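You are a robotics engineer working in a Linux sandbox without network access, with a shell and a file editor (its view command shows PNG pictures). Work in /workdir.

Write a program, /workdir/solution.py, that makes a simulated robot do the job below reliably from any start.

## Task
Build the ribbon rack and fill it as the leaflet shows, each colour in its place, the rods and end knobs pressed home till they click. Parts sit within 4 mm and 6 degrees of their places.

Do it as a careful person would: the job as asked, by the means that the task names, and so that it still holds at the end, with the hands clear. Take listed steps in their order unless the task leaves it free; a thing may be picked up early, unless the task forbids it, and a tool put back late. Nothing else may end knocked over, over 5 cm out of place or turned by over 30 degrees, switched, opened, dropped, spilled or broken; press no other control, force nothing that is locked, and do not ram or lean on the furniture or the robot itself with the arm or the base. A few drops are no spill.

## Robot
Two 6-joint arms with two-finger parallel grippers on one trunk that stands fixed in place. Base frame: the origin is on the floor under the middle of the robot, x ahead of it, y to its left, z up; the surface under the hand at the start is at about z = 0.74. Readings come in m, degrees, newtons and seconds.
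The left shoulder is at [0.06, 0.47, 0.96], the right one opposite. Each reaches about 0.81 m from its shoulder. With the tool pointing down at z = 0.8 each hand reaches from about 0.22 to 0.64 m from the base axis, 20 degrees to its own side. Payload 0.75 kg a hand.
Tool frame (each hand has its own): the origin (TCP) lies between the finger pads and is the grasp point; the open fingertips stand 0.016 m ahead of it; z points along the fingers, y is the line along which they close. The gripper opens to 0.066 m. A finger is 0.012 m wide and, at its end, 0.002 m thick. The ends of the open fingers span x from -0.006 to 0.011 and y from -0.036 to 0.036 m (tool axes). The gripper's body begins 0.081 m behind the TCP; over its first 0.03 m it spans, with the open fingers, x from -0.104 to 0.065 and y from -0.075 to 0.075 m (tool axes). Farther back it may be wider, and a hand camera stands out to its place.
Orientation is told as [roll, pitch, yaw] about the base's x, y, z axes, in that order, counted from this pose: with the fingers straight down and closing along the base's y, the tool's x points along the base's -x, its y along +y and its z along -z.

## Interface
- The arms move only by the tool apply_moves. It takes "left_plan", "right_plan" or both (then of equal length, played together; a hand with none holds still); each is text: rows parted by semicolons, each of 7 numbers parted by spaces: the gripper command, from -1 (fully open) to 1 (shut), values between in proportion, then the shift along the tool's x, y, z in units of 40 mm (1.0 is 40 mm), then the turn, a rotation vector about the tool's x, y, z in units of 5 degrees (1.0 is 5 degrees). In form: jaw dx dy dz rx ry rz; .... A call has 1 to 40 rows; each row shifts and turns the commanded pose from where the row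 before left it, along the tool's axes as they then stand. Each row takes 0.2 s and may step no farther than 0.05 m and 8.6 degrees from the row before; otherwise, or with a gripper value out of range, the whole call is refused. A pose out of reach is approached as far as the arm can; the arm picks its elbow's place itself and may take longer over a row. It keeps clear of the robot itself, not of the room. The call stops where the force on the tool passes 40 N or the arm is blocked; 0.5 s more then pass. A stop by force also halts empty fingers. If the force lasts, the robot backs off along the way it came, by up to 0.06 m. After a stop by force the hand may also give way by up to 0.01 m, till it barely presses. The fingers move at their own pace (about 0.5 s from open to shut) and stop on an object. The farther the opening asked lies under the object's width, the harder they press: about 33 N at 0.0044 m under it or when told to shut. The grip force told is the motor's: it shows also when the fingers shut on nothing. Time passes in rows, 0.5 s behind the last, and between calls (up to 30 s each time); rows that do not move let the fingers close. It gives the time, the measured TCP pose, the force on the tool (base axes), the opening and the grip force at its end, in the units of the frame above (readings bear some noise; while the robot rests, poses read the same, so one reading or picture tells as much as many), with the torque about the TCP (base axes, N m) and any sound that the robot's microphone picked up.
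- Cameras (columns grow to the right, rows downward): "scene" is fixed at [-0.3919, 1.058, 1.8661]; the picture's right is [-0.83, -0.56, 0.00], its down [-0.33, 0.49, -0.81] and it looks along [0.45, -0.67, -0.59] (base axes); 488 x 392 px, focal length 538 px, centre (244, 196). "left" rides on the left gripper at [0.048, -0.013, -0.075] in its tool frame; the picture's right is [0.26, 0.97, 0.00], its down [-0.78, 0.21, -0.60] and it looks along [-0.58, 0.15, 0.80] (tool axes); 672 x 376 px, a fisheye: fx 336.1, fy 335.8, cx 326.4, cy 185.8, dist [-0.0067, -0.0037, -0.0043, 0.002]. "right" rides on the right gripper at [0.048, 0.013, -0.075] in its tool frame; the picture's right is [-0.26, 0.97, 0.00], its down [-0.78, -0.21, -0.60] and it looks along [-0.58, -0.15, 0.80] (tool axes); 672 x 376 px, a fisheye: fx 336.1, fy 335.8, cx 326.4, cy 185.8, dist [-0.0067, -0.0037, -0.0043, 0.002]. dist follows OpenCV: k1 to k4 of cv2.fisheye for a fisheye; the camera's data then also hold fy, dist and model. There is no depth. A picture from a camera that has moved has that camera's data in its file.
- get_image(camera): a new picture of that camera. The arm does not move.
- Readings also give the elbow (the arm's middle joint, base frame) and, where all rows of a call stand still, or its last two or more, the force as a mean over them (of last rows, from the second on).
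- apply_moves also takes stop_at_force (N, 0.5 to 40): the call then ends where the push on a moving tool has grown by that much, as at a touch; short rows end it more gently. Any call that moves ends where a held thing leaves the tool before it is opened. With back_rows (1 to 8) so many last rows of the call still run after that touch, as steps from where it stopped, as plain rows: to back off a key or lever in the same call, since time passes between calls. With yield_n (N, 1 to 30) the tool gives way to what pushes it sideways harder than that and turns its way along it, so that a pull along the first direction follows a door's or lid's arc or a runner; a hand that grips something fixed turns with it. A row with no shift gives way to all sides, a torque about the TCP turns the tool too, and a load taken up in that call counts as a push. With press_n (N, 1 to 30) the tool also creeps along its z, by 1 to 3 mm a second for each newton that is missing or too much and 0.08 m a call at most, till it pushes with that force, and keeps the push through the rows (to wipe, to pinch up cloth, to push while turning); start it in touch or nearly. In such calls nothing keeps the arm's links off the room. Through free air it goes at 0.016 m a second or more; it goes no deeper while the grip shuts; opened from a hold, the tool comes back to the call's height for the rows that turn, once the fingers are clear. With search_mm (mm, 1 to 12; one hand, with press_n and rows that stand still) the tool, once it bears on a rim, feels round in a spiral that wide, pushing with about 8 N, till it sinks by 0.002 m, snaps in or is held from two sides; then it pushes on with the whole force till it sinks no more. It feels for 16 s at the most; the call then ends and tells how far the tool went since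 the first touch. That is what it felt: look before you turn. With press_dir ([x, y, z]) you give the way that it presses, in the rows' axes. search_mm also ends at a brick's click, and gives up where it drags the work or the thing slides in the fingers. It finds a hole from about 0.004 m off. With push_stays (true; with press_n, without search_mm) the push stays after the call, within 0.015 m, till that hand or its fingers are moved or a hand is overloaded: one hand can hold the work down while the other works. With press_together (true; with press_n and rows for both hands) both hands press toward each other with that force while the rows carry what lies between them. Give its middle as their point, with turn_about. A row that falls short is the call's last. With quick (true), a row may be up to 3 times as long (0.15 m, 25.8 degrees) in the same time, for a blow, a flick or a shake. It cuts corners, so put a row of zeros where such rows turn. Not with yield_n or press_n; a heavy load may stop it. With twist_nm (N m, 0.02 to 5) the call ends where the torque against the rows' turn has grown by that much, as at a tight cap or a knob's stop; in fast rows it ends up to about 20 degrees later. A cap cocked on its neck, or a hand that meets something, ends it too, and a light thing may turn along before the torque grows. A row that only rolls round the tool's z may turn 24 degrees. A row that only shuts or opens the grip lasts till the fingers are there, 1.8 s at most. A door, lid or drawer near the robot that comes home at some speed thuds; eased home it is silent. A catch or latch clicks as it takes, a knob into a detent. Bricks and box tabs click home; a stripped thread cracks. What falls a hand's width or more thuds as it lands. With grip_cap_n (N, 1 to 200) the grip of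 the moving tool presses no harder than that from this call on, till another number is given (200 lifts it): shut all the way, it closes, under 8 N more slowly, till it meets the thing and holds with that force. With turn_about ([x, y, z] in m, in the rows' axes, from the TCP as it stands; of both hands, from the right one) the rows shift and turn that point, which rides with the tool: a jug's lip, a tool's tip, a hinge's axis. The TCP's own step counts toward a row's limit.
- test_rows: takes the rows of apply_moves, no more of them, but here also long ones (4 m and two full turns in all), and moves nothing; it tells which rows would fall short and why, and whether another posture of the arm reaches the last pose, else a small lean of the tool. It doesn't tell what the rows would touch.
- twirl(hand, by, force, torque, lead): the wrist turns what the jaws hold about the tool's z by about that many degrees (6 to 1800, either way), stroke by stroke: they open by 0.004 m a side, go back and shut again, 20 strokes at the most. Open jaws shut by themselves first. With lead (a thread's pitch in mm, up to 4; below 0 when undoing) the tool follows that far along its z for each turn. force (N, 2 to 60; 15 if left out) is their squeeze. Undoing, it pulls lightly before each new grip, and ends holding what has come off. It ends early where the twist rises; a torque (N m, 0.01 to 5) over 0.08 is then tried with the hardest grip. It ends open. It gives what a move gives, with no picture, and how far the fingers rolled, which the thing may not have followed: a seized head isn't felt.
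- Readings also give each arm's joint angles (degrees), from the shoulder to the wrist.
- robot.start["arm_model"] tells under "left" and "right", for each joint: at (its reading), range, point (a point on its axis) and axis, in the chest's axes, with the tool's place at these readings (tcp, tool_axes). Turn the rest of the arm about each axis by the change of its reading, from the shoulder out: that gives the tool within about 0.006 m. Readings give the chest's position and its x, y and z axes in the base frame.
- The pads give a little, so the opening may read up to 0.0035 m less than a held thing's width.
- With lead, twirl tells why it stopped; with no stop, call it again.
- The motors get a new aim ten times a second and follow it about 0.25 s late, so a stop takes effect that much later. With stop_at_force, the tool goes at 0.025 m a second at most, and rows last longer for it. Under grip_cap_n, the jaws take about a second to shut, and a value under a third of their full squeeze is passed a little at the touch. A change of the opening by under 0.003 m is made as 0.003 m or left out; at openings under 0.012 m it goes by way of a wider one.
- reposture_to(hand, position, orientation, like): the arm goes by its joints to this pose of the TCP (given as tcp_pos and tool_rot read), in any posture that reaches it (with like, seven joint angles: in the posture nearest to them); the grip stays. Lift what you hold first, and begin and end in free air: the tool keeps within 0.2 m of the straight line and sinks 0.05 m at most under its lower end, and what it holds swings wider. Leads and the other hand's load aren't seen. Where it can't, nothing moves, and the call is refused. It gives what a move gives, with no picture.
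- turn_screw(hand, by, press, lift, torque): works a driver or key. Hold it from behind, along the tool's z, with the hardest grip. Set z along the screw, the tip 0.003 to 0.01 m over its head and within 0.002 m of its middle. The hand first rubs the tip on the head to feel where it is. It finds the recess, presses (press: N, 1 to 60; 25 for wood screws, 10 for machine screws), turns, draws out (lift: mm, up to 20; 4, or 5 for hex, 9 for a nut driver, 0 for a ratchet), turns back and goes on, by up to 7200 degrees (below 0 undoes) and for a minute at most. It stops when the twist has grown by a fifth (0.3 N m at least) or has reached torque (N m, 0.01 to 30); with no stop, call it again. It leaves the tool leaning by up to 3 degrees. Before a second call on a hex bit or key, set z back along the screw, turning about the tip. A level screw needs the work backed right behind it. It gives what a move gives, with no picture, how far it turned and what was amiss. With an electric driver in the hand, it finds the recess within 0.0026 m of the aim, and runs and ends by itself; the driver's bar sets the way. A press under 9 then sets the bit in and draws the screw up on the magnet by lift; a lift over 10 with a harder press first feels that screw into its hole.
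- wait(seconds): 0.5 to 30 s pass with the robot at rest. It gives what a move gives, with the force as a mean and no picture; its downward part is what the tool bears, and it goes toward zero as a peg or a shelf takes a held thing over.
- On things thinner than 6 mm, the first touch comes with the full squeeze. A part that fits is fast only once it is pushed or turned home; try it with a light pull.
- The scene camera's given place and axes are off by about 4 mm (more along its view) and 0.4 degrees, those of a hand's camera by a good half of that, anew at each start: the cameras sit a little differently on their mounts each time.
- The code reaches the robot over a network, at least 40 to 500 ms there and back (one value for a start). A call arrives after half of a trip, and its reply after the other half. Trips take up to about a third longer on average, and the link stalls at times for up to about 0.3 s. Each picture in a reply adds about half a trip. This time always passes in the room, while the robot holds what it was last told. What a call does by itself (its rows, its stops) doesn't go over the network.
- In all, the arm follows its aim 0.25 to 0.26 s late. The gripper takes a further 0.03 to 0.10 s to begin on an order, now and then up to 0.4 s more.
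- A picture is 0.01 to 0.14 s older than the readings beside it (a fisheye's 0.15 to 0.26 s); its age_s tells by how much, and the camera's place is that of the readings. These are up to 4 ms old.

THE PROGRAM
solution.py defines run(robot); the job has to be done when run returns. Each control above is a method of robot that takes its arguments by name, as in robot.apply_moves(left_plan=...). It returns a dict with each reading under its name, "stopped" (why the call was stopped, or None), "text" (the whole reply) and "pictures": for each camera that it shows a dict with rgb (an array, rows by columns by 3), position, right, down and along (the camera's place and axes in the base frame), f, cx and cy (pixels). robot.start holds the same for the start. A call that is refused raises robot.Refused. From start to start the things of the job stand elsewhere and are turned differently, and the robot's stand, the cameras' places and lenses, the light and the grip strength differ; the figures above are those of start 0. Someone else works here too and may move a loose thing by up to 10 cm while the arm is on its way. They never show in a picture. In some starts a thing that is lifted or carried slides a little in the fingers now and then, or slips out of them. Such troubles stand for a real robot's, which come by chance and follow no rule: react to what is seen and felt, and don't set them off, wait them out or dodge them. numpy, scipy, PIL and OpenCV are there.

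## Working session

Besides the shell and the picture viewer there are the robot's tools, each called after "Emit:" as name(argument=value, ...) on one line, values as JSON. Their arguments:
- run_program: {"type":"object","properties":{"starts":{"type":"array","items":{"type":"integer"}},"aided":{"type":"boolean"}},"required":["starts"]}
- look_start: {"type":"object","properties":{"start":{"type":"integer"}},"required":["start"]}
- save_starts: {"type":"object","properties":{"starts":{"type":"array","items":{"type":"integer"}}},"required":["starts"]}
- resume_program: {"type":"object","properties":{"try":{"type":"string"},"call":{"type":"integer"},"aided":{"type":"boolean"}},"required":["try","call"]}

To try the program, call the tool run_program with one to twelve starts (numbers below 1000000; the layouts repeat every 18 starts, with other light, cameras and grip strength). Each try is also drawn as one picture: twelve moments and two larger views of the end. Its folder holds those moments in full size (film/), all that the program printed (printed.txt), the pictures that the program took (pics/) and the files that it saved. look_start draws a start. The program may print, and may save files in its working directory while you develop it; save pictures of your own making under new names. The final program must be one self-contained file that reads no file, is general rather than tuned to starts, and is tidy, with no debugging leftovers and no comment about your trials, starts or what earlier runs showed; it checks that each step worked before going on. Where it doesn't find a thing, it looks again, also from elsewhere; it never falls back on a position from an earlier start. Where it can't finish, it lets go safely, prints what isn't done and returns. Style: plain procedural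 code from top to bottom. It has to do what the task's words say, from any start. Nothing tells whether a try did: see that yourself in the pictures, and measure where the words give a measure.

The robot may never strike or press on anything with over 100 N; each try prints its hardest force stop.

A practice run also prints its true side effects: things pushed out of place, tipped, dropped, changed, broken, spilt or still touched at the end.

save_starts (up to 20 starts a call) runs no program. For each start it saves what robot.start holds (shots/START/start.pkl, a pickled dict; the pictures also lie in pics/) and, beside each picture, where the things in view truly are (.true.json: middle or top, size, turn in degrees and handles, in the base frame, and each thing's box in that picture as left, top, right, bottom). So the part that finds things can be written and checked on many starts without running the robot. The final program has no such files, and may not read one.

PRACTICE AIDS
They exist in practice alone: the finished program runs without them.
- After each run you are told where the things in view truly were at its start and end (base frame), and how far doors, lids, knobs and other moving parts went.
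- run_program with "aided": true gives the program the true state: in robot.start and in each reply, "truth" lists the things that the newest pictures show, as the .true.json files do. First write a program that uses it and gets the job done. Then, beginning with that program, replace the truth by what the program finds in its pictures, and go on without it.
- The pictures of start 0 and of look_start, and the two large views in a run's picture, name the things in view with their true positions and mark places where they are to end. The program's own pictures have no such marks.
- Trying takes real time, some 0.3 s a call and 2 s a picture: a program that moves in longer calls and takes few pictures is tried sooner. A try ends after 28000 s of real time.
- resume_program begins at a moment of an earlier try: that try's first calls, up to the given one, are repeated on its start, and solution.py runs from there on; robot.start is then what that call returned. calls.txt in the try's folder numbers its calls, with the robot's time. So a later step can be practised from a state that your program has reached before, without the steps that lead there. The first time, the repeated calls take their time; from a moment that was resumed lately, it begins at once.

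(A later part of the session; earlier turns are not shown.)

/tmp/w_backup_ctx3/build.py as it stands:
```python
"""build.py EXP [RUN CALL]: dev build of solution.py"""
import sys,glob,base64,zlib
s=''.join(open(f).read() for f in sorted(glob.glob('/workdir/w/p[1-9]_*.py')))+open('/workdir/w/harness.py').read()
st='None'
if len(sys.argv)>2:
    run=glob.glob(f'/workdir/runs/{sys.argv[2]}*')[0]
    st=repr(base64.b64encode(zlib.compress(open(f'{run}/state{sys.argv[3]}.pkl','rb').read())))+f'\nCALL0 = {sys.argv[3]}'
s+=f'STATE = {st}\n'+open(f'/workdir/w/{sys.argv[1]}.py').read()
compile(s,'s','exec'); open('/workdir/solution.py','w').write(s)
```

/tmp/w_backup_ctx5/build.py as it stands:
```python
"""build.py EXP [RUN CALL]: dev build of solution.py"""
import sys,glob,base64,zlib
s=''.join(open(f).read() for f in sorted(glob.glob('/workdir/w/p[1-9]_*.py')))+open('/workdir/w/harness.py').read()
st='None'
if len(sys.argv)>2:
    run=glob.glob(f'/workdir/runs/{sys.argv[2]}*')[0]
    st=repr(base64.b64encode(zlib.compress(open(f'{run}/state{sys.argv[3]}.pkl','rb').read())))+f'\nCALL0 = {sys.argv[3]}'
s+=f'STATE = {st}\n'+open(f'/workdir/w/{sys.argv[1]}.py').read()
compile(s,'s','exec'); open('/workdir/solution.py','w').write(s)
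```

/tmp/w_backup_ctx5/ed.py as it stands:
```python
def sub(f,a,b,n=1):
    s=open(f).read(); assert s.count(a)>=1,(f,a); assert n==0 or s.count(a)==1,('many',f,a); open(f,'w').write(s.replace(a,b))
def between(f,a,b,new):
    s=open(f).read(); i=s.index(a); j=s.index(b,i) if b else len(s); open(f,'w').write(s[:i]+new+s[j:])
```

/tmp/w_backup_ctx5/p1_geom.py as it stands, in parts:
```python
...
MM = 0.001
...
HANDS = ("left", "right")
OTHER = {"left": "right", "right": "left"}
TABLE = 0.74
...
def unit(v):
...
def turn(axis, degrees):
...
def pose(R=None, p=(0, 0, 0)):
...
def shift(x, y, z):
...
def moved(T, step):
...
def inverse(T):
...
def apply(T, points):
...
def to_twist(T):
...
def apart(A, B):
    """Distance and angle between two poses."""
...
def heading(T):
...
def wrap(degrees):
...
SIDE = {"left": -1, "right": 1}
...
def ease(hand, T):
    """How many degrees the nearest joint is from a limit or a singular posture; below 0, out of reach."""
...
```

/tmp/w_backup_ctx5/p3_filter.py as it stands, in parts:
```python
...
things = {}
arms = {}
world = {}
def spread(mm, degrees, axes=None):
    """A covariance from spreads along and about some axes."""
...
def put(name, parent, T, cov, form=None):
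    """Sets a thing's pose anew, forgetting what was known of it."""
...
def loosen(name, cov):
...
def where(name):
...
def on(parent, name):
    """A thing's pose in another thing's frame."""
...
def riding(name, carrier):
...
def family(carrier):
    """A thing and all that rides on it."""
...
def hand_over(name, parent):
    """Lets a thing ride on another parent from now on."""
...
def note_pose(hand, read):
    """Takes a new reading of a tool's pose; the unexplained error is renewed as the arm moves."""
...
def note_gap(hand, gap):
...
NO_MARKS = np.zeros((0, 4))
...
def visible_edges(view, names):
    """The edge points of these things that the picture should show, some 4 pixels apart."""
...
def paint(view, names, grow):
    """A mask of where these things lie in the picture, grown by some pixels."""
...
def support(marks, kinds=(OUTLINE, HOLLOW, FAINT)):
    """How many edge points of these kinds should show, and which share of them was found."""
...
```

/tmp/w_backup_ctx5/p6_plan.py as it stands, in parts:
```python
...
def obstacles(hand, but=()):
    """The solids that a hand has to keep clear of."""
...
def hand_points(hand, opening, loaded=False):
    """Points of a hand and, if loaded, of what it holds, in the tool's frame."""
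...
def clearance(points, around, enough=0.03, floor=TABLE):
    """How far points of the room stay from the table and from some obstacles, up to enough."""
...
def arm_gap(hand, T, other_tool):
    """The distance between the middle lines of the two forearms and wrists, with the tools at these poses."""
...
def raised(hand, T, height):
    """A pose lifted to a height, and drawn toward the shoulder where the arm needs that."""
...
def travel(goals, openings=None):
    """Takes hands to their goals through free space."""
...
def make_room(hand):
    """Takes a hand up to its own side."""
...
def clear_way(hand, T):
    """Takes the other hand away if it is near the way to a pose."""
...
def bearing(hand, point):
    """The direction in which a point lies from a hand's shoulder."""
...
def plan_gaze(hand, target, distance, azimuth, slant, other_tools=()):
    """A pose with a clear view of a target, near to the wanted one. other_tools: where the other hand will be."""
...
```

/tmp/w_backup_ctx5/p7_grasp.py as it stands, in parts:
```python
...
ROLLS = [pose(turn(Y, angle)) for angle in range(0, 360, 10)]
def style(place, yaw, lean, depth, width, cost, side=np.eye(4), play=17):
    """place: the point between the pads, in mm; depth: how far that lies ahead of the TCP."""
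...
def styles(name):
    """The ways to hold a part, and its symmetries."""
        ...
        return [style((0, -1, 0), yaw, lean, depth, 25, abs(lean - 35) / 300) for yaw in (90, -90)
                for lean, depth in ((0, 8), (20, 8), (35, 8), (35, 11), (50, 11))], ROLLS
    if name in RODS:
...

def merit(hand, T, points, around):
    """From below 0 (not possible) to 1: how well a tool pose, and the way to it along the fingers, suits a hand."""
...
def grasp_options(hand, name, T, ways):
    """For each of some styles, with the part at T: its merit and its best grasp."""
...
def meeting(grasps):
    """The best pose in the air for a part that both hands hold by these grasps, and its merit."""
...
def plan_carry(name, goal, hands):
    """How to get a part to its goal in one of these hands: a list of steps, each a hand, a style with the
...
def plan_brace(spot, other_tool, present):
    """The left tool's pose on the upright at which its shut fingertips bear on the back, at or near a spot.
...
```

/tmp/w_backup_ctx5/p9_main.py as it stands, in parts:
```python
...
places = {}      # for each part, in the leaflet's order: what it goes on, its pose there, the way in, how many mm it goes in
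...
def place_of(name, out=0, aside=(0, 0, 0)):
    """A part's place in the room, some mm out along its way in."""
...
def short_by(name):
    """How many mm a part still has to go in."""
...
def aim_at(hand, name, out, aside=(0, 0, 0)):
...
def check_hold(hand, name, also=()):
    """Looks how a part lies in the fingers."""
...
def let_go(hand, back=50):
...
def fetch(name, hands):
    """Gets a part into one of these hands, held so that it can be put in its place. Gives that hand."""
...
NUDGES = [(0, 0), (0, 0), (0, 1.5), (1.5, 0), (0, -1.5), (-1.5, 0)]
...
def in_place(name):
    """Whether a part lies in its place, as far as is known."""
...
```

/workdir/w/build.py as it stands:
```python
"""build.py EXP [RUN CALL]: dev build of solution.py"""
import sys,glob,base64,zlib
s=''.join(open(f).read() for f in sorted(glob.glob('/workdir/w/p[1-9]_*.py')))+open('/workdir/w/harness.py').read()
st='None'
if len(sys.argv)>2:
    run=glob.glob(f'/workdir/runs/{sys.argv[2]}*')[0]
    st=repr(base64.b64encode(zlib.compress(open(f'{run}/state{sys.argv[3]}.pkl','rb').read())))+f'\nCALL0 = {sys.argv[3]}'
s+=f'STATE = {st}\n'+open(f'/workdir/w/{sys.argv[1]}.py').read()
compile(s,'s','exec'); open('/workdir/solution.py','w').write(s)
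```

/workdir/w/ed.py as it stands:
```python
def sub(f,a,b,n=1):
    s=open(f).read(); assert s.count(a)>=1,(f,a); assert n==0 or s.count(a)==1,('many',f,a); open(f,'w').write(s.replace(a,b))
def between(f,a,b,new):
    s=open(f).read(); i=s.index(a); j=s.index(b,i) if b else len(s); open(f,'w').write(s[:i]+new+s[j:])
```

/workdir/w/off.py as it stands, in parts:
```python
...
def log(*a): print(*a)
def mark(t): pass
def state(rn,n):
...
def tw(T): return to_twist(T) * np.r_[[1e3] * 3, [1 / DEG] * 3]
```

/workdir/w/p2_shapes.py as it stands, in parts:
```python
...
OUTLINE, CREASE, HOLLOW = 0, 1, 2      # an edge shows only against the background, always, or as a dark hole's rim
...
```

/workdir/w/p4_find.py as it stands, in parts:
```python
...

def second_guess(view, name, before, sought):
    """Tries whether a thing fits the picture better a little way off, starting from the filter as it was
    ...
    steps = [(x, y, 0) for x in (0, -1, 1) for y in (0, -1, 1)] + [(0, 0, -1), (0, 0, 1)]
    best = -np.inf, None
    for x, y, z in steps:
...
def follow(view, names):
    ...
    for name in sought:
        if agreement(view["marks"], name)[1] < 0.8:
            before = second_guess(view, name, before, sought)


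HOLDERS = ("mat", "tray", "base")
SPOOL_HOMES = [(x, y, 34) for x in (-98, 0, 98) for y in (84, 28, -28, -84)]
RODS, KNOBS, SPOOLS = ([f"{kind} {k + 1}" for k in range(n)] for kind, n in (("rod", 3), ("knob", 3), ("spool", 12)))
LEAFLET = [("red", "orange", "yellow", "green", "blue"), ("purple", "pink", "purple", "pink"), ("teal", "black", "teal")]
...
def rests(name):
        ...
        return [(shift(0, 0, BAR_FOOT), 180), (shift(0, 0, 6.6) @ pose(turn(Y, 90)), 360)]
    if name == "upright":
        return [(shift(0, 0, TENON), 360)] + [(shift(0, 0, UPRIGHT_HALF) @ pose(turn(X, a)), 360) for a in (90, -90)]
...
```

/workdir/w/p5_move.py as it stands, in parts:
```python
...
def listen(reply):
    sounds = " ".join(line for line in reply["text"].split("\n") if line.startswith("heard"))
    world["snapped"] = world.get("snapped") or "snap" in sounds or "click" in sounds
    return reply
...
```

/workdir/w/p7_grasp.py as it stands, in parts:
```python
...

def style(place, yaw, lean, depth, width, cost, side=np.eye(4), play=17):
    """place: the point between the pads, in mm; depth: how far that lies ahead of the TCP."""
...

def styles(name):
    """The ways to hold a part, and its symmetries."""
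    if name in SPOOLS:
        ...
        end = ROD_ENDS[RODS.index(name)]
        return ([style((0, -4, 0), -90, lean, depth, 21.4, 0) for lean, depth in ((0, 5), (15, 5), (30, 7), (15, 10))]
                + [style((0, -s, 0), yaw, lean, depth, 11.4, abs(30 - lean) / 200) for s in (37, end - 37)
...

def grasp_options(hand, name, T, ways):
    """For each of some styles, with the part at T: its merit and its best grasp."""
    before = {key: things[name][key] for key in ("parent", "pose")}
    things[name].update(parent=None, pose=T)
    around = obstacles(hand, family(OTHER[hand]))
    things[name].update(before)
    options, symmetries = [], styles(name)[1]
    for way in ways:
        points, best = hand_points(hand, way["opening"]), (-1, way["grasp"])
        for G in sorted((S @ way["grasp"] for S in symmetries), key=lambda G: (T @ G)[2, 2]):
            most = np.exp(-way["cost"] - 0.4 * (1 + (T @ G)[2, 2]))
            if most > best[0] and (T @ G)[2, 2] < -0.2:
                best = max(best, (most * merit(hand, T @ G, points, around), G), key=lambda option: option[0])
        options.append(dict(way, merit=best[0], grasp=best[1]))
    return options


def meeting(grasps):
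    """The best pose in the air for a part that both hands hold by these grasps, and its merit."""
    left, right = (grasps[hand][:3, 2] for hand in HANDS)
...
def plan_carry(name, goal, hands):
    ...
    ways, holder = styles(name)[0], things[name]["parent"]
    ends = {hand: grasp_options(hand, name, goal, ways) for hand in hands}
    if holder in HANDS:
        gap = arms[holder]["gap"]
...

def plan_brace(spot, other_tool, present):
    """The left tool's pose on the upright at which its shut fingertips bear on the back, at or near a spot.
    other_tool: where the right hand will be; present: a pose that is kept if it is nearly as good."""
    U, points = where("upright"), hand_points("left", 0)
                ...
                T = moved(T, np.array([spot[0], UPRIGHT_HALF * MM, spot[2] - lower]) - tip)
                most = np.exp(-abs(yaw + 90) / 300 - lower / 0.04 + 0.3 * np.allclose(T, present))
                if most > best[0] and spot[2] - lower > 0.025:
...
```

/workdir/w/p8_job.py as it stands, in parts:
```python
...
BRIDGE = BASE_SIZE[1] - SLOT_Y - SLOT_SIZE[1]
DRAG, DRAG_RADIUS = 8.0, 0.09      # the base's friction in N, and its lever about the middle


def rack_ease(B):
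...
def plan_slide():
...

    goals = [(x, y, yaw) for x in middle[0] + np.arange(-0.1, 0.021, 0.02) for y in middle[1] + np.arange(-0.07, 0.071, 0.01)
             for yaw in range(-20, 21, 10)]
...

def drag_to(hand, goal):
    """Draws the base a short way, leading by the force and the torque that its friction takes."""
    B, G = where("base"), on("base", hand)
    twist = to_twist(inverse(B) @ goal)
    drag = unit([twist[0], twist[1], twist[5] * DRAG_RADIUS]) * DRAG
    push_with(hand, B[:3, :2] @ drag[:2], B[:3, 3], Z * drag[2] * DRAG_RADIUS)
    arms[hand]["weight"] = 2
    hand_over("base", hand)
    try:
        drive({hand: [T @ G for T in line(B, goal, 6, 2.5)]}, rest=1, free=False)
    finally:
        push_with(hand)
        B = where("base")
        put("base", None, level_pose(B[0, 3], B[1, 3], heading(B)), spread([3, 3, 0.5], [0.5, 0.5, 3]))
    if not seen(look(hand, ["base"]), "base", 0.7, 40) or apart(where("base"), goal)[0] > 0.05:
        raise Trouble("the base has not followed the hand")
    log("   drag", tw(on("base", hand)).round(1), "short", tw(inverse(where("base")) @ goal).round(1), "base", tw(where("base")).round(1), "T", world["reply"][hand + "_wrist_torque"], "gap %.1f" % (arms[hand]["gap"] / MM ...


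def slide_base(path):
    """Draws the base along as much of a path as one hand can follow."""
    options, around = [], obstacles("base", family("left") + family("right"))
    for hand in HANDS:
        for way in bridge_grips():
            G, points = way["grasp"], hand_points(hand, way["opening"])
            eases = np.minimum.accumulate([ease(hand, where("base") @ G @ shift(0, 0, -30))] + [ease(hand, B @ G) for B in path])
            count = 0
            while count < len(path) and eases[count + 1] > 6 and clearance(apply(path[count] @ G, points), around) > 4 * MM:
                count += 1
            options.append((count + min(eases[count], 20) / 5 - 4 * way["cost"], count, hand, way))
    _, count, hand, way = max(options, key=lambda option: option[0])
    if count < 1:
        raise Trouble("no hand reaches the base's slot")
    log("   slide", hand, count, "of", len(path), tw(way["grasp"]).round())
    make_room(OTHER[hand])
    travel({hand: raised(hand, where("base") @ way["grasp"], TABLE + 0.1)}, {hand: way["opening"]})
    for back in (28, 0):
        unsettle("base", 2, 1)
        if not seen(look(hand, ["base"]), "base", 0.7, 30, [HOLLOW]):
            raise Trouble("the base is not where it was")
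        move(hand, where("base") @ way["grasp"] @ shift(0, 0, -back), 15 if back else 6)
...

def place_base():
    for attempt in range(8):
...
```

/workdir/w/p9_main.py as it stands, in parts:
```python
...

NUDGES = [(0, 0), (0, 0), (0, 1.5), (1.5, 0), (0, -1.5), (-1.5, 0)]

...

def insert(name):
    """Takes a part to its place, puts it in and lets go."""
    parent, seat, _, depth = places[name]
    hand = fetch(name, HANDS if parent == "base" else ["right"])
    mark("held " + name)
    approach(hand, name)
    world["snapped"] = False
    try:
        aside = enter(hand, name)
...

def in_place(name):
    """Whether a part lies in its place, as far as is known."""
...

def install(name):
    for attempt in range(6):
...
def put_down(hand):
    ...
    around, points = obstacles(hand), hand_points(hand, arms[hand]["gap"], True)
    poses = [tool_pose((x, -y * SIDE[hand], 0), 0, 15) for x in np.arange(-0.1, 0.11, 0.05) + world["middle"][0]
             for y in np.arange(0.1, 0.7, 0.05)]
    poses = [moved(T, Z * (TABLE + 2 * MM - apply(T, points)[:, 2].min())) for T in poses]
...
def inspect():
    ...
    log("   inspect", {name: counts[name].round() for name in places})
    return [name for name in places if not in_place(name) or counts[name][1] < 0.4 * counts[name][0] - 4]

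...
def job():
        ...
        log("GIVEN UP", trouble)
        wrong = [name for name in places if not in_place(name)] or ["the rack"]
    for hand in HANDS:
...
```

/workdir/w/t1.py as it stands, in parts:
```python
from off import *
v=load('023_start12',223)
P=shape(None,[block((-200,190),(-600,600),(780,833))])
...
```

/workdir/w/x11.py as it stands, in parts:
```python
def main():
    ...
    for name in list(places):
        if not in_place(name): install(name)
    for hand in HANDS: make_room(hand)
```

```bash
cd /workdir/w; cp -r /workdir/w /tmp/w_backup_ctx6; cat > e4.py <<'EOF'
from ed import *
# ---- base
between('p8_job.py','def drag_to(hand, goal):','def place_base():','''def drag_to(hand, goal):
    """Draws the base a short way, leading by the force and the torque that its friction takes."""
    B, G = where("base"), on("base", hand)
    twist = to_twist(inverse(B) @ goal)
    drag = unit([twist[0], twist[1], twist[5] * DRAG_RADIUS]) * DRAG
    push_with(hand, B[:3, :2] @ drag[:2], B[:3, 3], Z * drag[2] * DRAG_RADIUS)
    arms[hand]["weight"] = 2
    hand_over("base", hand)
    try:
        drive({hand: [T @ G for T in line(B, goal, 6, 2.5)]}, rest=1, free=False)
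    finally:
        push_with(hand)
        things["base"].update(parent=None, pose=where("base"))
    if not find_pinched(hand) or apart(where("base"), goal)[0] > 0.05:
        raise Trouble("the base has not followed the hand")
    log("   drag", tw(on("base", hand)).round(1), "short", tw(inverse(where("base")) @ goal).round(1), "base", tw(where("base")).round(1), "T", world["reply"][hand + "_wrist_torque"], "gap %.1f" % (arms[hand]["gap"] / MM))


def find_pinched(hand):
    """Looks how the base has turned between the fingers."""
    B, pinch = where("base"), on("base", hand)[:3, 3]
    turned = [B @ pose(turn(Z, angle), pinch) @ pose(None, -pinch) for angle in (0, -7, 7, -14, 14)]
    things["base"]["lost"], view = True, snap(hand)
    try_poses(view, "base", [level_pose(*T[:2, 3], heading(T)) for T in turned], level(3, 3, 0.5, 0.5))
    return seen(view, "base", 0.65, 40)


def release_base(hand, way):
    """Turns the fingers square to the slot again, so that they cannot jam in it, and takes them out."""
    arms[hand]["weight"] = 0
    reset_aim(hand, arms[hand]["aim"], 1.5)
    for _ in range(3):
        G = pose(way["grasp"][:3, :3], on("base", hand)[:3, 3])
        drive({hand: line(where(hand), where("base") @ G, 6, 4)}, free=False)
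        if arms[hand]["gap"] < way["width"] + MM:
            break
        find_pinched(hand)
    log("   release", tw(on("base", hand)).round(1), "gap %.1f" % (arms[hand]["gap"] / MM))
    grip(hand, max(way["opening"], arms[hand]["gap"] + 4 * MM))
    move(hand, where(hand) @ shift(0, 0, -45), 8)
    put("base", None, level_pose(*where("base")[:2, 3], heading(where("base"))), spread([2, 2, 0.1], [0.05, 0.05, 1]))


def slide_base(path):
    """Draws the base along as much of a path as one hand can follow."""
    options, around = [], obstacles("base", family("left") + family("right"))
    yawed = np.cumsum([wrap(heading(B) - heading(A)) for A, B in zip([where("base")] + path, path)])
    for hand in HANDS:
        for way in bridge_grips():
            G, points = way["grasp"], hand_points(hand, way["opening"])
            tools = [B @ pose(turn(Z, np.clip(yaw, -PINCH_TWIST, PINCH_TWIST)) @ G[:3, :3], G[:3, 3]) for B, yaw in zip(path, yawed)]
            eases = np.minimum.accumulate([min(ease(hand, where("base") @ G @ shift(0, 0, -back)) for back in (0, 30))]
                                          + [min(ease(hand, T), ease(hand, B @ G)) for B, T in zip(path, tools)])
            count = 0
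            while count < len(path) and eases[count + 1] > 8 and clearance(apply(tools[count], points), around) > 4 * MM:
                count += 1
            options.append((count + min(eases[count], 20) / 5 - 4 * way["cost"], count, hand, way))
    _, count, hand, way = max(options, key=lambda option: option[0])
    if count < 1:
        raise Trouble("no hand reaches the base's slot")
    log("   slide", hand, count, "of", len(path), tw(way["grasp"]).round())
    make_room(OTHER[hand])
    travel({hand: raised(hand, where("base") @ way["grasp"], TABLE + 0.1)}, {hand: way["opening"]})
    for back in (28, 0):
        unsettle("base", 2, 1)
        view = look(hand, ["base"])
        if not seen(view, "base", 0.65, 60) or not seen(view, "base", 0.4, 30, [HOLLOW]):
            raise Trouble("the base is not where it was")
        move(hand, where("base") @ way["grasp"] @ shift(0, 0, -back), 15 if back else 6)
    try:
        grip(hand, 0, 4)
        if abs(arms[hand]["gap"] - way["width"] + MM) > 3 * MM:
            raise Trouble("the base is not between the fingers")
        for last in list(range(4, count - 1, 5)) + [count - 1]:
            drag_to(hand, path[last])
    finally:
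        release_base(hand, way)
    for name in HOLDERS:
        unsettle(name, 3, 1)
    look(hand, ["base"])


''')
sub('p8_job.py','''DRAG, DRAG_RADIUS = 8.0, 0.09      # the base's friction in N, and its lever about the middle
''','''DRAG, DRAG_RADIUS = 8.0, 0.09      # the base's friction in N, and its lever about the middle
PINCH_TWIST = 27                   # by so many degrees the fingers turn on the base before it turns with them
''')
sub('p8_job.py','np.arange(-0.1, 0.021, 0.02) for y in middle[1]','np.arange(-0.085, 0.021, 0.015) for y in middle[1]')

# ---- in-hand search
between('p4_find.py','def second_guess(','    best = -np.inf, None','''def second_guess(view, name, before, sought, steps):
    """Tries whether a thing fits the picture better some steps off (along, across and round), starting from
    the filter as it was before the picture. Gives the filter from which the better fit starts."""
    first, first_marks = save_filter(), view["marks"]
    shown = [other for other in first_marks if riding(other, name)]
    mm, degrees = (6, 12) if things[name]["parent"] in HANDS else (12, 4 if name in HOLDERS else 12)
''')
sub('p4_find.py','''        if agreement(view["marks"], name)[1] < 0.8:
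            before = second_guess(view, name, before, sought)
''','''        if agreement(view["marks"], name)[1] < 0.8:
            steps = [(x, y, 0) for x in (0, -1, 1) for y in (0, -1, 1)] + [(0, 0, -1), (0, 0, 1)]
            before = second_guess(view, name, before, sought, steps)
        if agreement(view["marks"], name)[1] < 0.65 and things[name]["parent"] in HANDS:
            steps = [(x, y, z) for z in sorted(range(-8, 9), key=abs) for x, y in ((0, 0), (2, 0), (-2, 0), (0, 2), (0, -2))]
            before = second_guess(view, name, before, sought, steps)
''')

# ---- grasps
between('p7_grasp.py','def style(','def styles(','''def style(place, yaw, lean, depth, width, cost, side=np.eye(4), play=17, last=True):
    """place: the point between the pads, in mm; depth: how far that lies ahead of the TCP; last: the part may
    be put in its place by this grasp."""
    G = shift(*place) @ side @ tool_pose((0, 0, 0), yaw, lean) @ shift(-2.5, 0, -depth)
    return {"grasp": G, "width": width * MM, "opening": min(OPEN, (width + play) * MM), "cost": cost + depth / 80, "last": last}


''')
between('p7_grasp.py','        return ([style((0, -4, 0), -90','    if name == "upright":','''        return ([style((0, -18, 0), 90, lean, depth, 11.4, abs(35 - lean) / 200) for lean, depth in ((20, 8), (35, 9), (50, 11))]
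                + [style((0, -4, 0), -90, lean, depth, 21.4, 0, last=False) for lean, depth in ((0, 5), (15, 5), (30, 7), (15, 10))]
                + [style((0, -s, 0), yaw, lean, depth, 11.4, abs(30 - lean) / 200, last=False) for s in (37, end - 37)
                   for yaw in (90, -90) for lean, depth in ((0, 11), (20, 11), (35, 6))]), ROLLS
''')
between('p7_grasp.py','def grasp_options(','def meeting(','''def grasp_options(hand, name, T, ways):
    """For each of some styles, with the part at T: its merit and its best grasp."""
    before = {key: things[name][key] for key in ("parent", "pose")}
    things[name].update(parent=None, pose=T)
    around, beside = (obstacles(hand, family(OTHER[hand]) + but) for but in ([], [name]))
    things[name].update(before)
    options, symmetries = [], styles(name)[1]
    for way in ways:
        points, shut, best = hand_points(hand, way["opening"]), hand_points(hand, way["width"]), (-1, way["grasp"])
        for G in sorted((S @ way["grasp"] for S in symmetries), key=lambda G: (T @ G)[2, 2]):
            most = np.exp(-way["cost"] - 0.4 * (1 + (T @ G)[2, 2]))
            if most > best[0] and (T @ G)[2, 2] < -0.2:
                worth = min(merit(hand, T @ G, points, around), clearance(apply(T @ G, shut), beside, 4 * MM) / (4 * MM))
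                best = max(best, (most * worth, G), key=lambda option: option[0])
        options.append(dict(way, merit=best[0], grasp=best[1]))
    return options


''')
sub('p7_grasp.py','''    ends = {hand: grasp_options(hand, name, goal, ways) for hand in hands}
''','''    ends = {hand: grasp_options(hand, name, goal, [way for way in ways if way["last"]]) for hand in hands}
''')
sub('p7_grasp.py','''def styles(name):
    """The ways to hold a part, and its symmetries."""''','''def styles(name):
    """The ways to hold a part, those that put it in its place first, and its symmetries."""''')
sub('p7_grasp.py','''def plan_brace(spot, other_tool, present):''','''def plan_brace(spot, other_tool):''')
sub('p7_grasp.py','''    other_tool: where the right hand will be; present: a pose that is kept if it is nearly as good."""''','''    other_tool: where the right hand will be."""''')
sub('p7_grasp.py',''' + 0.3 * np.allclose(T, present))''',''')''')

# ---- putting in
between('p9_main.py','NUDGES = ','def in_place(name):','''NUDGES = [(0, 0), (0, 0), (0, 0), (1.2, 0), (-1.2, 0), (0, 1.5), (0, -1.5), (2, 1), (-2, 1)]
PRESSED = RODS + KNOBS


def look_at_rack(hand, also=()):
    view = look(hand, ["base", *also])
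    if agreement(view["marks"], "base")[1] < 0.65:
        raise Trouble("the rack is not where it was")
    return view


def post_watcher(hand, name):
    """Brings a held part toward its place, and the other hand to where it sees that place from the side."""
    parent, seat, _, depth = places[name]
    other, tools = OTHER[hand], [aim_at(hand, name, out) for out in (0, depth + 35, depth + 70)]
    spot, distance, azimuth = place_of(name)[:3, 3], 0.2, 0
    if parent == "base":
        spot, distance, azimuth = apply(where("base"), seat[:3, 3] * [1, 1, 0]), 0.25, 75 * SIDE[other]
    clear_way(hand, tools[2])
    travel({hand: tools[2]})
    travel({other: plan_gaze(other, spot, distance, heading(where("base")) + azimuth, 55, tools)}, {other: OPEN})
    look_at_rack(other)


def watch(hand, name):
    """Looks at a held part and at the rack; both hands do, unless it is a spool."""
    unsettle("base", 1, 0.3)
    if name != "upright":
        loosen("upright", spread([0.3, 0.3, 0.1], [0.5, 0.1, 0.2]))
    if places[name][0] in RODS:
        loosen(places[name][0], spread(0, [0.4, 0, 0.4]))
    if name not in SPOOLS:
        unsettle(name, 1, 1)
        look_at_rack(OTHER[hand], [name])
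    if agreement(check_hold(hand, name, ["base"])["marks"], "base")[1] < 0.65:
        raise Trouble("the rack is not where it was")


def line_up(hand, name, out, aside):
    for _ in range(4):
        move(hand, aim_at(hand, name, out, aside), 10)
        watch(hand, name)
        distance, angle = apart(where(hand), aim_at(hand, name, out, aside))
        if distance < 3.5 * MM and angle < 2.5:
            return
    raise Trouble(f"the {name} does not line up with its place")


def enter(hand, name):
    """Brings a held part past the rim at which it could catch. Rods and knobs come in a little high,
    as the arm slides downward when they touch."""
    _, _, way, depth = places[name]
    rim = depth - TIP * (name in SPOOLS)
    for u, v in NUDGES:
        aside = u * X + (v + (name in PRESSED)) * np.cross(X, way)
        line_up(hand, name, depth + 7, aside)
        log("   lined up", name, tw(inverse(place_of(name, depth + 7, aside)) @ where(name)).round(1), "hold", tw(on(hand, name)).round(1))
        for deep, enough in ((8, 4),) if name in SPOOLS else ((4.5, 1.2), (8.5, 4.5)):
            move(hand, aim_at(hand, name, rim - deep, aside * (deep < 8.5)), 3, free=False)
            watch(hand, name)
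            log("   entered", name, deep, round(rim - short_by(name), 1), tw(inverse(place_of(name)) @ where(name)).round(1))
            if short_by(name) > rim - enough:
                break
        else:
            return
        back_out(hand, name)
    raise Trouble(f"the {name} catches at its place")


def back_out(hand, name):
    way = place_of(name)[:3, :3] @ places[name][2]
    move(hand, moved(where(hand), -way * (places[name][3] + 14 - short_by(name)) * MM), 5, free=False)


def brace_at(off):
    return where("upright") @ shift(0, off, 0) @ world["brace"]


def steady(name, G):
    """Sets the left hand's shut fingertips behind the upright, in line with a part that the right hand will
    press with its tool at G."""
    parent, seat = places[name][:2]
    world["brace"] = plan_brace((seat if parent == "upright" else places[parent][1])[:3, 3], place_of(name) @ G)
    log("   brace", tw(world["brace"]).round())
    travel({"left": brace_at(30)}, {"left": 0})
    for off in (7, 1):
        unsettle("base", 1.5, 0.5)
        look_at_rack("left")
        move("left", brace_at(off), 10, free=off > 1)


def press(name, G, most):
    """Presses a rod or a knob home against the left hand, harder and harder, till it clicks."""
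    axis = where("upright")[:3, 1]
    try:
        for force in range(4, most + 1, 4):
            if world["clicked"]:
                break
            push_with("left", -axis * (force + 4), apply(where("left"), [0.004, 0, 0.0157]))
            push_with("right", axis * force, place_of(name)[:3, 3])
            drive({"left": [brace_at(0)], "right": [place_of(name) @ G]}, free=False)
            log("   push", force, "short", tw(inverse(place_of(name)) @ where("right") @ inverse(G)).round(1))
    except Trouble as trouble:
        print(f"{name}: {trouble}")
    for hand in HANDS:
        push_with(hand)
    drive({"left": [brace_at(2)], "right": [where("right")]}, free=False)
    things[name]["fast"] = world["clicked"]


def shove(name):
    """Presses a knob that sits on its rod home with the right hand's shut fingertips."""
    ways = [style((0, -KNOB_HALF - 6, 0), 90, lean, 11, 0, 0, play=0) for lean in (35, 45, 55)]
    G = max(grasp_options("right", name, place_of(name, -5), ways), key=lambda way: way["merit"])["grasp"]
    world["clicked"] = False
    steady(name, G)
    travel({"right": place_of(name, 25) @ G}, {"right": 0})
    for out in (9, 3):
        unsettle("base", 1.5, 0.5)
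        look_at_rack("right")
        move("right", place_of(name, out) @ G, 8, free=out > 3)
    press(name, G, 32)
    move("right", place_of(name, 25) @ G, 10, free=False)


def insert(name):
    """Takes a part to its place, puts it in and lets go."""
    parent, seat, _, depth = places[name]
    hand = fetch(name, HANDS if parent == "base" else ["right"])
    mark("held " + name)
    if name in SPOOLS:
        clear_way(hand, aim_at(hand, name, 0))
    else:
        post_watcher(hand, name)
    travel({hand: aim_at(hand, name, depth + 35)})
    watch(hand, name)
    world["clicked"] = False
    try:
        enter(hand, name)
        if name in PRESSED:
            steady(name, on(name, hand))
            press(name, on(name, hand), 32 if name in RODS else 12)
            if name in RODS and not things[name]["fast"]:
                raise Trouble(f"the {name} has not clicked")
        else:
            move(hand, aim_at(hand, name, -2.5 * (parent == "base")), 8 if name in SPOOLS else 4, free=False)
            log("   seated", name, tw(inverse(place_of(name)) @ where(name)).round(1))
            if short_by(name) > 3:
                raise Trouble(f"the {name} stops short of its place")
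    except Trouble:
        if held_by(hand) and short_by(name) < depth + 5:
            back_out(hand, name)
        raise
    if name in SPOOLS:
        put(name, parent, seat @ shift(0, 0, -1.8), spread([0.3, 1, 0.2], [1, 0, 1]))
    else:
        put(name, parent, seat, spread([0.3, 1, 0.3], 1) if name in PRESSED else spread(1, 1))
    let_go(hand)
    unsettle("base", 1.5, 0.5)
    view = look_at_rack(hand)
    log("   placed", name, "%d/%.2f" % support(view["marks"].get(name, NO_MARKS)), tw(inverse(place_of(name)) @ where(name)).round(1), "base", tw(where("base")).round(1))
    if not seen(view, name, 0.6, 8) or not in_place(name):
        raise Trouble(f"the {name} is not seen in its place")


''')
sub('p9_main.py','''                insert(name)
            mark("done " + name)
            return
''','''                insert(name)
            if name in KNOBS and not things[name].get("fast"):
                shove(name)
            if not done(name):
                raise Trouble(f"the {name} has not clicked")
            mark("done " + name)
            return
''')
sub('p9_main.py','''def install(name):''','''def done(name):
    return in_place(name) and (name not in PRESSED or things[name].get("fast"))


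def install(name):''')
sub('p9_main.py','if not in_place(name) or counts[name][1]','if not done(name) or counts[name][1]')
sub('p9_main.py','wrong = [name for name in places if not in_place(name)]','wrong = [name for name in places if not done(name)]')
sub('p9_main.py','''    poses = [tool_pose((x, -y * SIDE[hand], 0), 0, 15) for x in np.arange(-0.1, 0.11, 0.05) + world["middle"][0]
             for y in np.arange(0.1, 0.7, 0.05)]''','''    poses = [tool_pose(world["middle"] + [x, y, 0], bearing(hand, world["middle"] + [x, y, 0]), 15)
             for x in np.arange(-0.14, 0.2, 0.04) for y in np.arange(-0.5, 0.51, 0.04)]''')
sub('p5_move.py','''world["snapped"] = world.get("snapped") or''','''world["clicked"] = world.get("clicked") or''')
sub('x11.py','if not in_place(name): install(name)','if not in_place(name): install(name)\n        else: things[name]["fast"] = True')
EOF
python3 e4.py; grep -n "snapped" p*.py
cat > t18.py <<'EOF'
from off import *
import sys
def dummy(hand):
    lens=dict(f=336.1,fy=335.8,cx=326.4,cy=185.8,dist=np.array([-0.0067,-0.0037,-0.0043,0.002]))
    v={"hand":hand,"lens":lens,"image":np.zeros((376,672,3),np.float32),"marks":{}}
    v["fingers"]=paint(v,[f"{hand} finger {s}" for s in (-1,1)],5); return v
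def setT(hand,T):
    note_pose(hand,reading_for(hand,T)); 
for rn,n in (('023_start5',72),('023_start0',54),('023_start12',68)):
    state(rn,n); print(rn, tw(where('base')).round())
    for name in places:
        parent,seat,way,depth=places[name]
        if name in PRESSED:
            t=time.time(); plan=plan_carry(name,place_of(name),['right'])
            G=plan[-1][2]
            print(name,[(h,round(w['merit'],2),tw(w['grasp']).round()) for h,w,c,m in plan],'meet',None if plan[-1][3] is None else round(meeting({h:w['grasp'] for h,w,c,m in plan})[1],2),'%.1fs'%(time.time()-t))
            put(name,'right',inverse(G),spread(1,1)); note_gap('right',plan[-1][1]['width'])
            tools=[aim_at('right',name,o) for o in (0,depth+35,depth+70)]
            note_gap('left',0.066)
            T=plan_gaze('left',place_of(name)[:3,3],0.2,heading(where('base')),55,tools)
            setT('left',T); setT('right',aim_at('right',name,depth+7))
            e=visible_edges(dummy('left'),[name,parent]); d=place_of(name)[:3,3]-where('left eye')[:3,3]
            B=plan_brace((seat if parent=='upright' else places[parent][1])[:3,3],tools[0])
            print('    eye az %.0f slant %.0f d %.0f'%(np.degrees(np.arctan2(d[1],d[0]))-heading(where('base')),np.degrees(np.arccos(-unit(d)[2])),np.linalg.norm(d)*1e3),'pts',[(e['thing']==k).sum() for k in (0,1)],'ease',round(ease('left',T)),round(ease('right',tools[0])),'gap %.3f'%arm_gap('left',T,tools[0]),'brace',tw(B).round(),'gap %.3f'%arm_gap('left',where('upright')@B,tools[0]))
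        put(name,parent,seat,spread(1,1))
EOF
python3 t18.py
```

```text
023_start5 [377. -32. 768.   0.   0. -10.]
rod 1 [('left', np.float64(0.84), array([ -0.,  -4.,  10., 119., 119., -16.])), ('right', np.float64(0.76), array([  9., -21.,  -2.,  40., -87., -96.]))] meet 1.04 1.9s
    eye az 4 slant 55 d 254 pts [np.int64(48), np.int64(96)] ease 44 28 gap 0.225 brace [-72.  24.  45.  80.  80. -62.] gap 0.185
rod 2 [('left', np.float64(0.87), array([ -0.,  -4.,  10., 119., 119., -16.])), ('right', np.float64(0.78), array([  8., -21.,  -3.,  30., -80., -96.]))] meet 0.8 1.8s
    eye az 4 slant 55 d 254 pts [np.int64(36), np.int64(93)] ease 46 29 gap 0.213 brace [ -0.  24.  80.  80.  80. -62.] gap 0.185
rod 3 [('left', np.float64(0.87), array([  2.,  -4.,  10., 122., 125., -27.])), ('right', np.float64(0.58), array([   8.,  -25.,   -3.,   18.,  -91., -103.]))] meet 1.02 1.8s
    eye az 4 slant 55 d 254 pts [np.int64(29), np.int64(79)] ease 47 27 gap 0.225 brace [ 68.  23. 117.  74.  96. -47.] gap 0.192
knob 1 [('left', np.float64(0.32), array([ -0.,   3.,  10., 107., 107., -34.])), ('right', np.float64(0.69), array([ -8.,  -8.,   3., -92.,  47., -16.]))] meet 1.11 1.9s
    eye az -11 slant 55 d 254 pts [np.int64(20), np.int64(12)] ease 42 30 gap 0.250 brace [-72.  23.  50.  94.  94. -49.] gap 0.278
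knob 2 [('left', np.float64(0.32), array([ -0.,   3.,  10., 107., 107., -34.])), ('right', np.float64(0.71), array([ -9.,  -8.,   2., -89.,  39., -24.]))] meet 0.98 1.9s
    eye az 4 slant 55 d 254 pts [np.int64(20), np.int64(16)] ease 36 34 gap 0.228 brace [ -0.  21.  87. 101. 101. -42.] gap 0.249
knob 3 [('left', np.float64(0.31), array([ -0.,   3.,  10., 107., 107., -34.])), ('right', np.float64(0.7), array([ -8.,  -8.,   3., -92.,  47., -16.]))] meet 1.11 1.6s
    eye az 4 slant 55 d 254 pts [np.int64(20), np.int64(17)] ease 32 33 gap 0.219 brace [ 69.  22. 120.  80. 104. -41.] gap 0.239
023_start0 [439. -99. 768.   0.  -0.  -9.]
rod 1 [('left', np.float64(0.72), array([ -2.,  -4.,  10., 116., 113.,  -5.])), ('right', np.float64(0.77), array([  9., -21.,  -2.,  40., -87., -96.]))] meet 0.8 1.9s
    eye az 4 slant 55 d 252 pts [np.int64(41), np.int64(97)] ease 40 28 gap 0.225 brace [-72.  24.  47.  87.  87. -56.] gap 0.177
rod 2 [('left', np.float64(0.79), array([ -2.,  -4.,  10., 116., 113.,  -5.])), ('right', np.float64(0.61), array([   9.,  -25.,    0.,   38., -104., -104.]))] meet 1.02 2.0s
    eye az 4 slant 55 d 252 pts [np.int64(30), np.int64(95)] ease 35 30 gap 0.225 brace [ -4.  22.  85.  80. 104. -41.] gap 0.183
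rod 3 [('left', np.float64(0.87), array([ -0.,  -4.,  10., 119., 119., -16.])), ('right', np.float64(0.79), array([  8., -21.,  -3.,  30., -80., -96.]))] meet 0.8 1.9s
    eye az 3 slant 55 d 312 pts [np.int64(25), np.int64(78)] ease 26 29 gap 0.226 brace [ 68.  24. 115.  67.  88. -52.] gap 0.182
knob 1 [('left', np.float64(0.3), array([ -0.,   3.,  10., 107., 107., -34.])), ('right', np.float64(0.72), array([ -8.,  -8.,   3., -92.,  47., -16.]))] meet 1.11 1.9s
    eye az -11 slant 55 d 252 pts [np.int64(20), np.int64(12)] ease 29 30 gap 0.231 brace [-72.  21.  52. 101. 101. -42.] gap 0.266Traceback (most recent call last):
  File "/workdir/w/t18.py", line 14, in <module>
    t=time.time(); plan=plan_carry(name,place_of(name),['right'])
                        ~~~~~~~~~~^^^^^^^^^^^^^^^^^^^^^^^^^^^^^^^
  File "core", line 1601, in plan_carry
off.Trouble: there is no way to carry the knob 2
```

```bash
cd /workdir/w; python3 - <<'EOF'
from ed import *
sub('p7_grasp.py','for lean, depth in ((0, 8), (20, 8), (35, 8), (35, 11), (50, 11))], ROLLS','for lean, depth in ((0, 11), (20, 8), (20, 12), (35, 8), (35, 13), (50, 10), (50, 14))], ROLLS')
sub('p7_grasp.py','clearance(apply(T @ G, shut), beside, 4 * MM) / (4 * MM))','clearance(apply(T @ G, shut), beside, 4 * MM) / (4 * MM) + 0.1)')
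EOF
sed -i 's/round(w\[.merit.\],2)/float(round(w["merit"],2))/; s/\[(e\[.thing.\]==k).sum() for/[int((e["thing"]==k).sum()) for/' t18.py; python3 t18.py 2>&1 | grep -E "^(knob|023|off)" | cut -c1-200
```

```text
023_start5 [377. -32. 768.   0.   0. -10.]
knob 1 [('left', 0.63, array([ -0.,   4.,  12., 107., 107., -34.])), ('right', 0.67, array([  10.,  -10.,    4.,   59., -116., -102.]))] meet 1.12 2.9s
knob 2 [('left', 0.66, array([ -0.,   4.,  12., 107., 107., -34.])), ('right', 0.68, array([-11., -10.,   2., -89.,  39., -24.]))] meet 0.99 2.7s
knob 3 [('left', 0.68, array([ -0.,   4.,  12., 107., 107., -34.])), ('right', 0.69, array([  10.,  -10.,    4.,   59., -116., -102.]))] meet 1.12 2.2s
023_start0 [439. -99. 768.   0.  -0.  -9.]
knob 1 [('left', 0.7, array([ -0.,   4.,  12., 107., 107., -34.])), ('right', 0.69, array([  10.,  -10.,    4.,   59., -116., -102.]))] meet 1.12 2.4s
knob 2 [('left', 0.1, array([  2.,   1.,  12., 118., 122., -32.])), ('right', 0.69, array([-10., -10.,   4., -92.,  47., -16.]))] meet 1.08 2.9s
knob 3 [('left', 0.31, array([  2.,   4.,  12., 107., 113., -44.])), ('right', 0.69, array([  11.,  -10.,    2.,   48., -110., -104.]))] meet 1.12 2.8s
023_start12 [379. -31. 768.  -0.   0.  -9.]
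knob 1 [('left', 0.69, array([ -0.,   4.,  12., 107., 107., -34.])), ('right', 0.67, array([  10.,  -10.,    4.,   59., -116., -102.]))] meet 1.12 3.1s
knob 2 [('left', 0.59, array([ -0.,   4.,  12., 107., 107., -34.])), ('right', 0.68, array([-11., -10.,   2., -89.,  39., -24.]))] meet 0.99 2.9s
knob 3 [('left', 0.55, array([ -0.,   4.,  12., 107., 107., -34.])), ('right', 0.69, array([  10.,  -10.,    4.,   59., -116., -102.]))] meet 1.12 2.6s
```

```bash
cd /workdir/w; python3 build.py full
```

```text
(no output)
```

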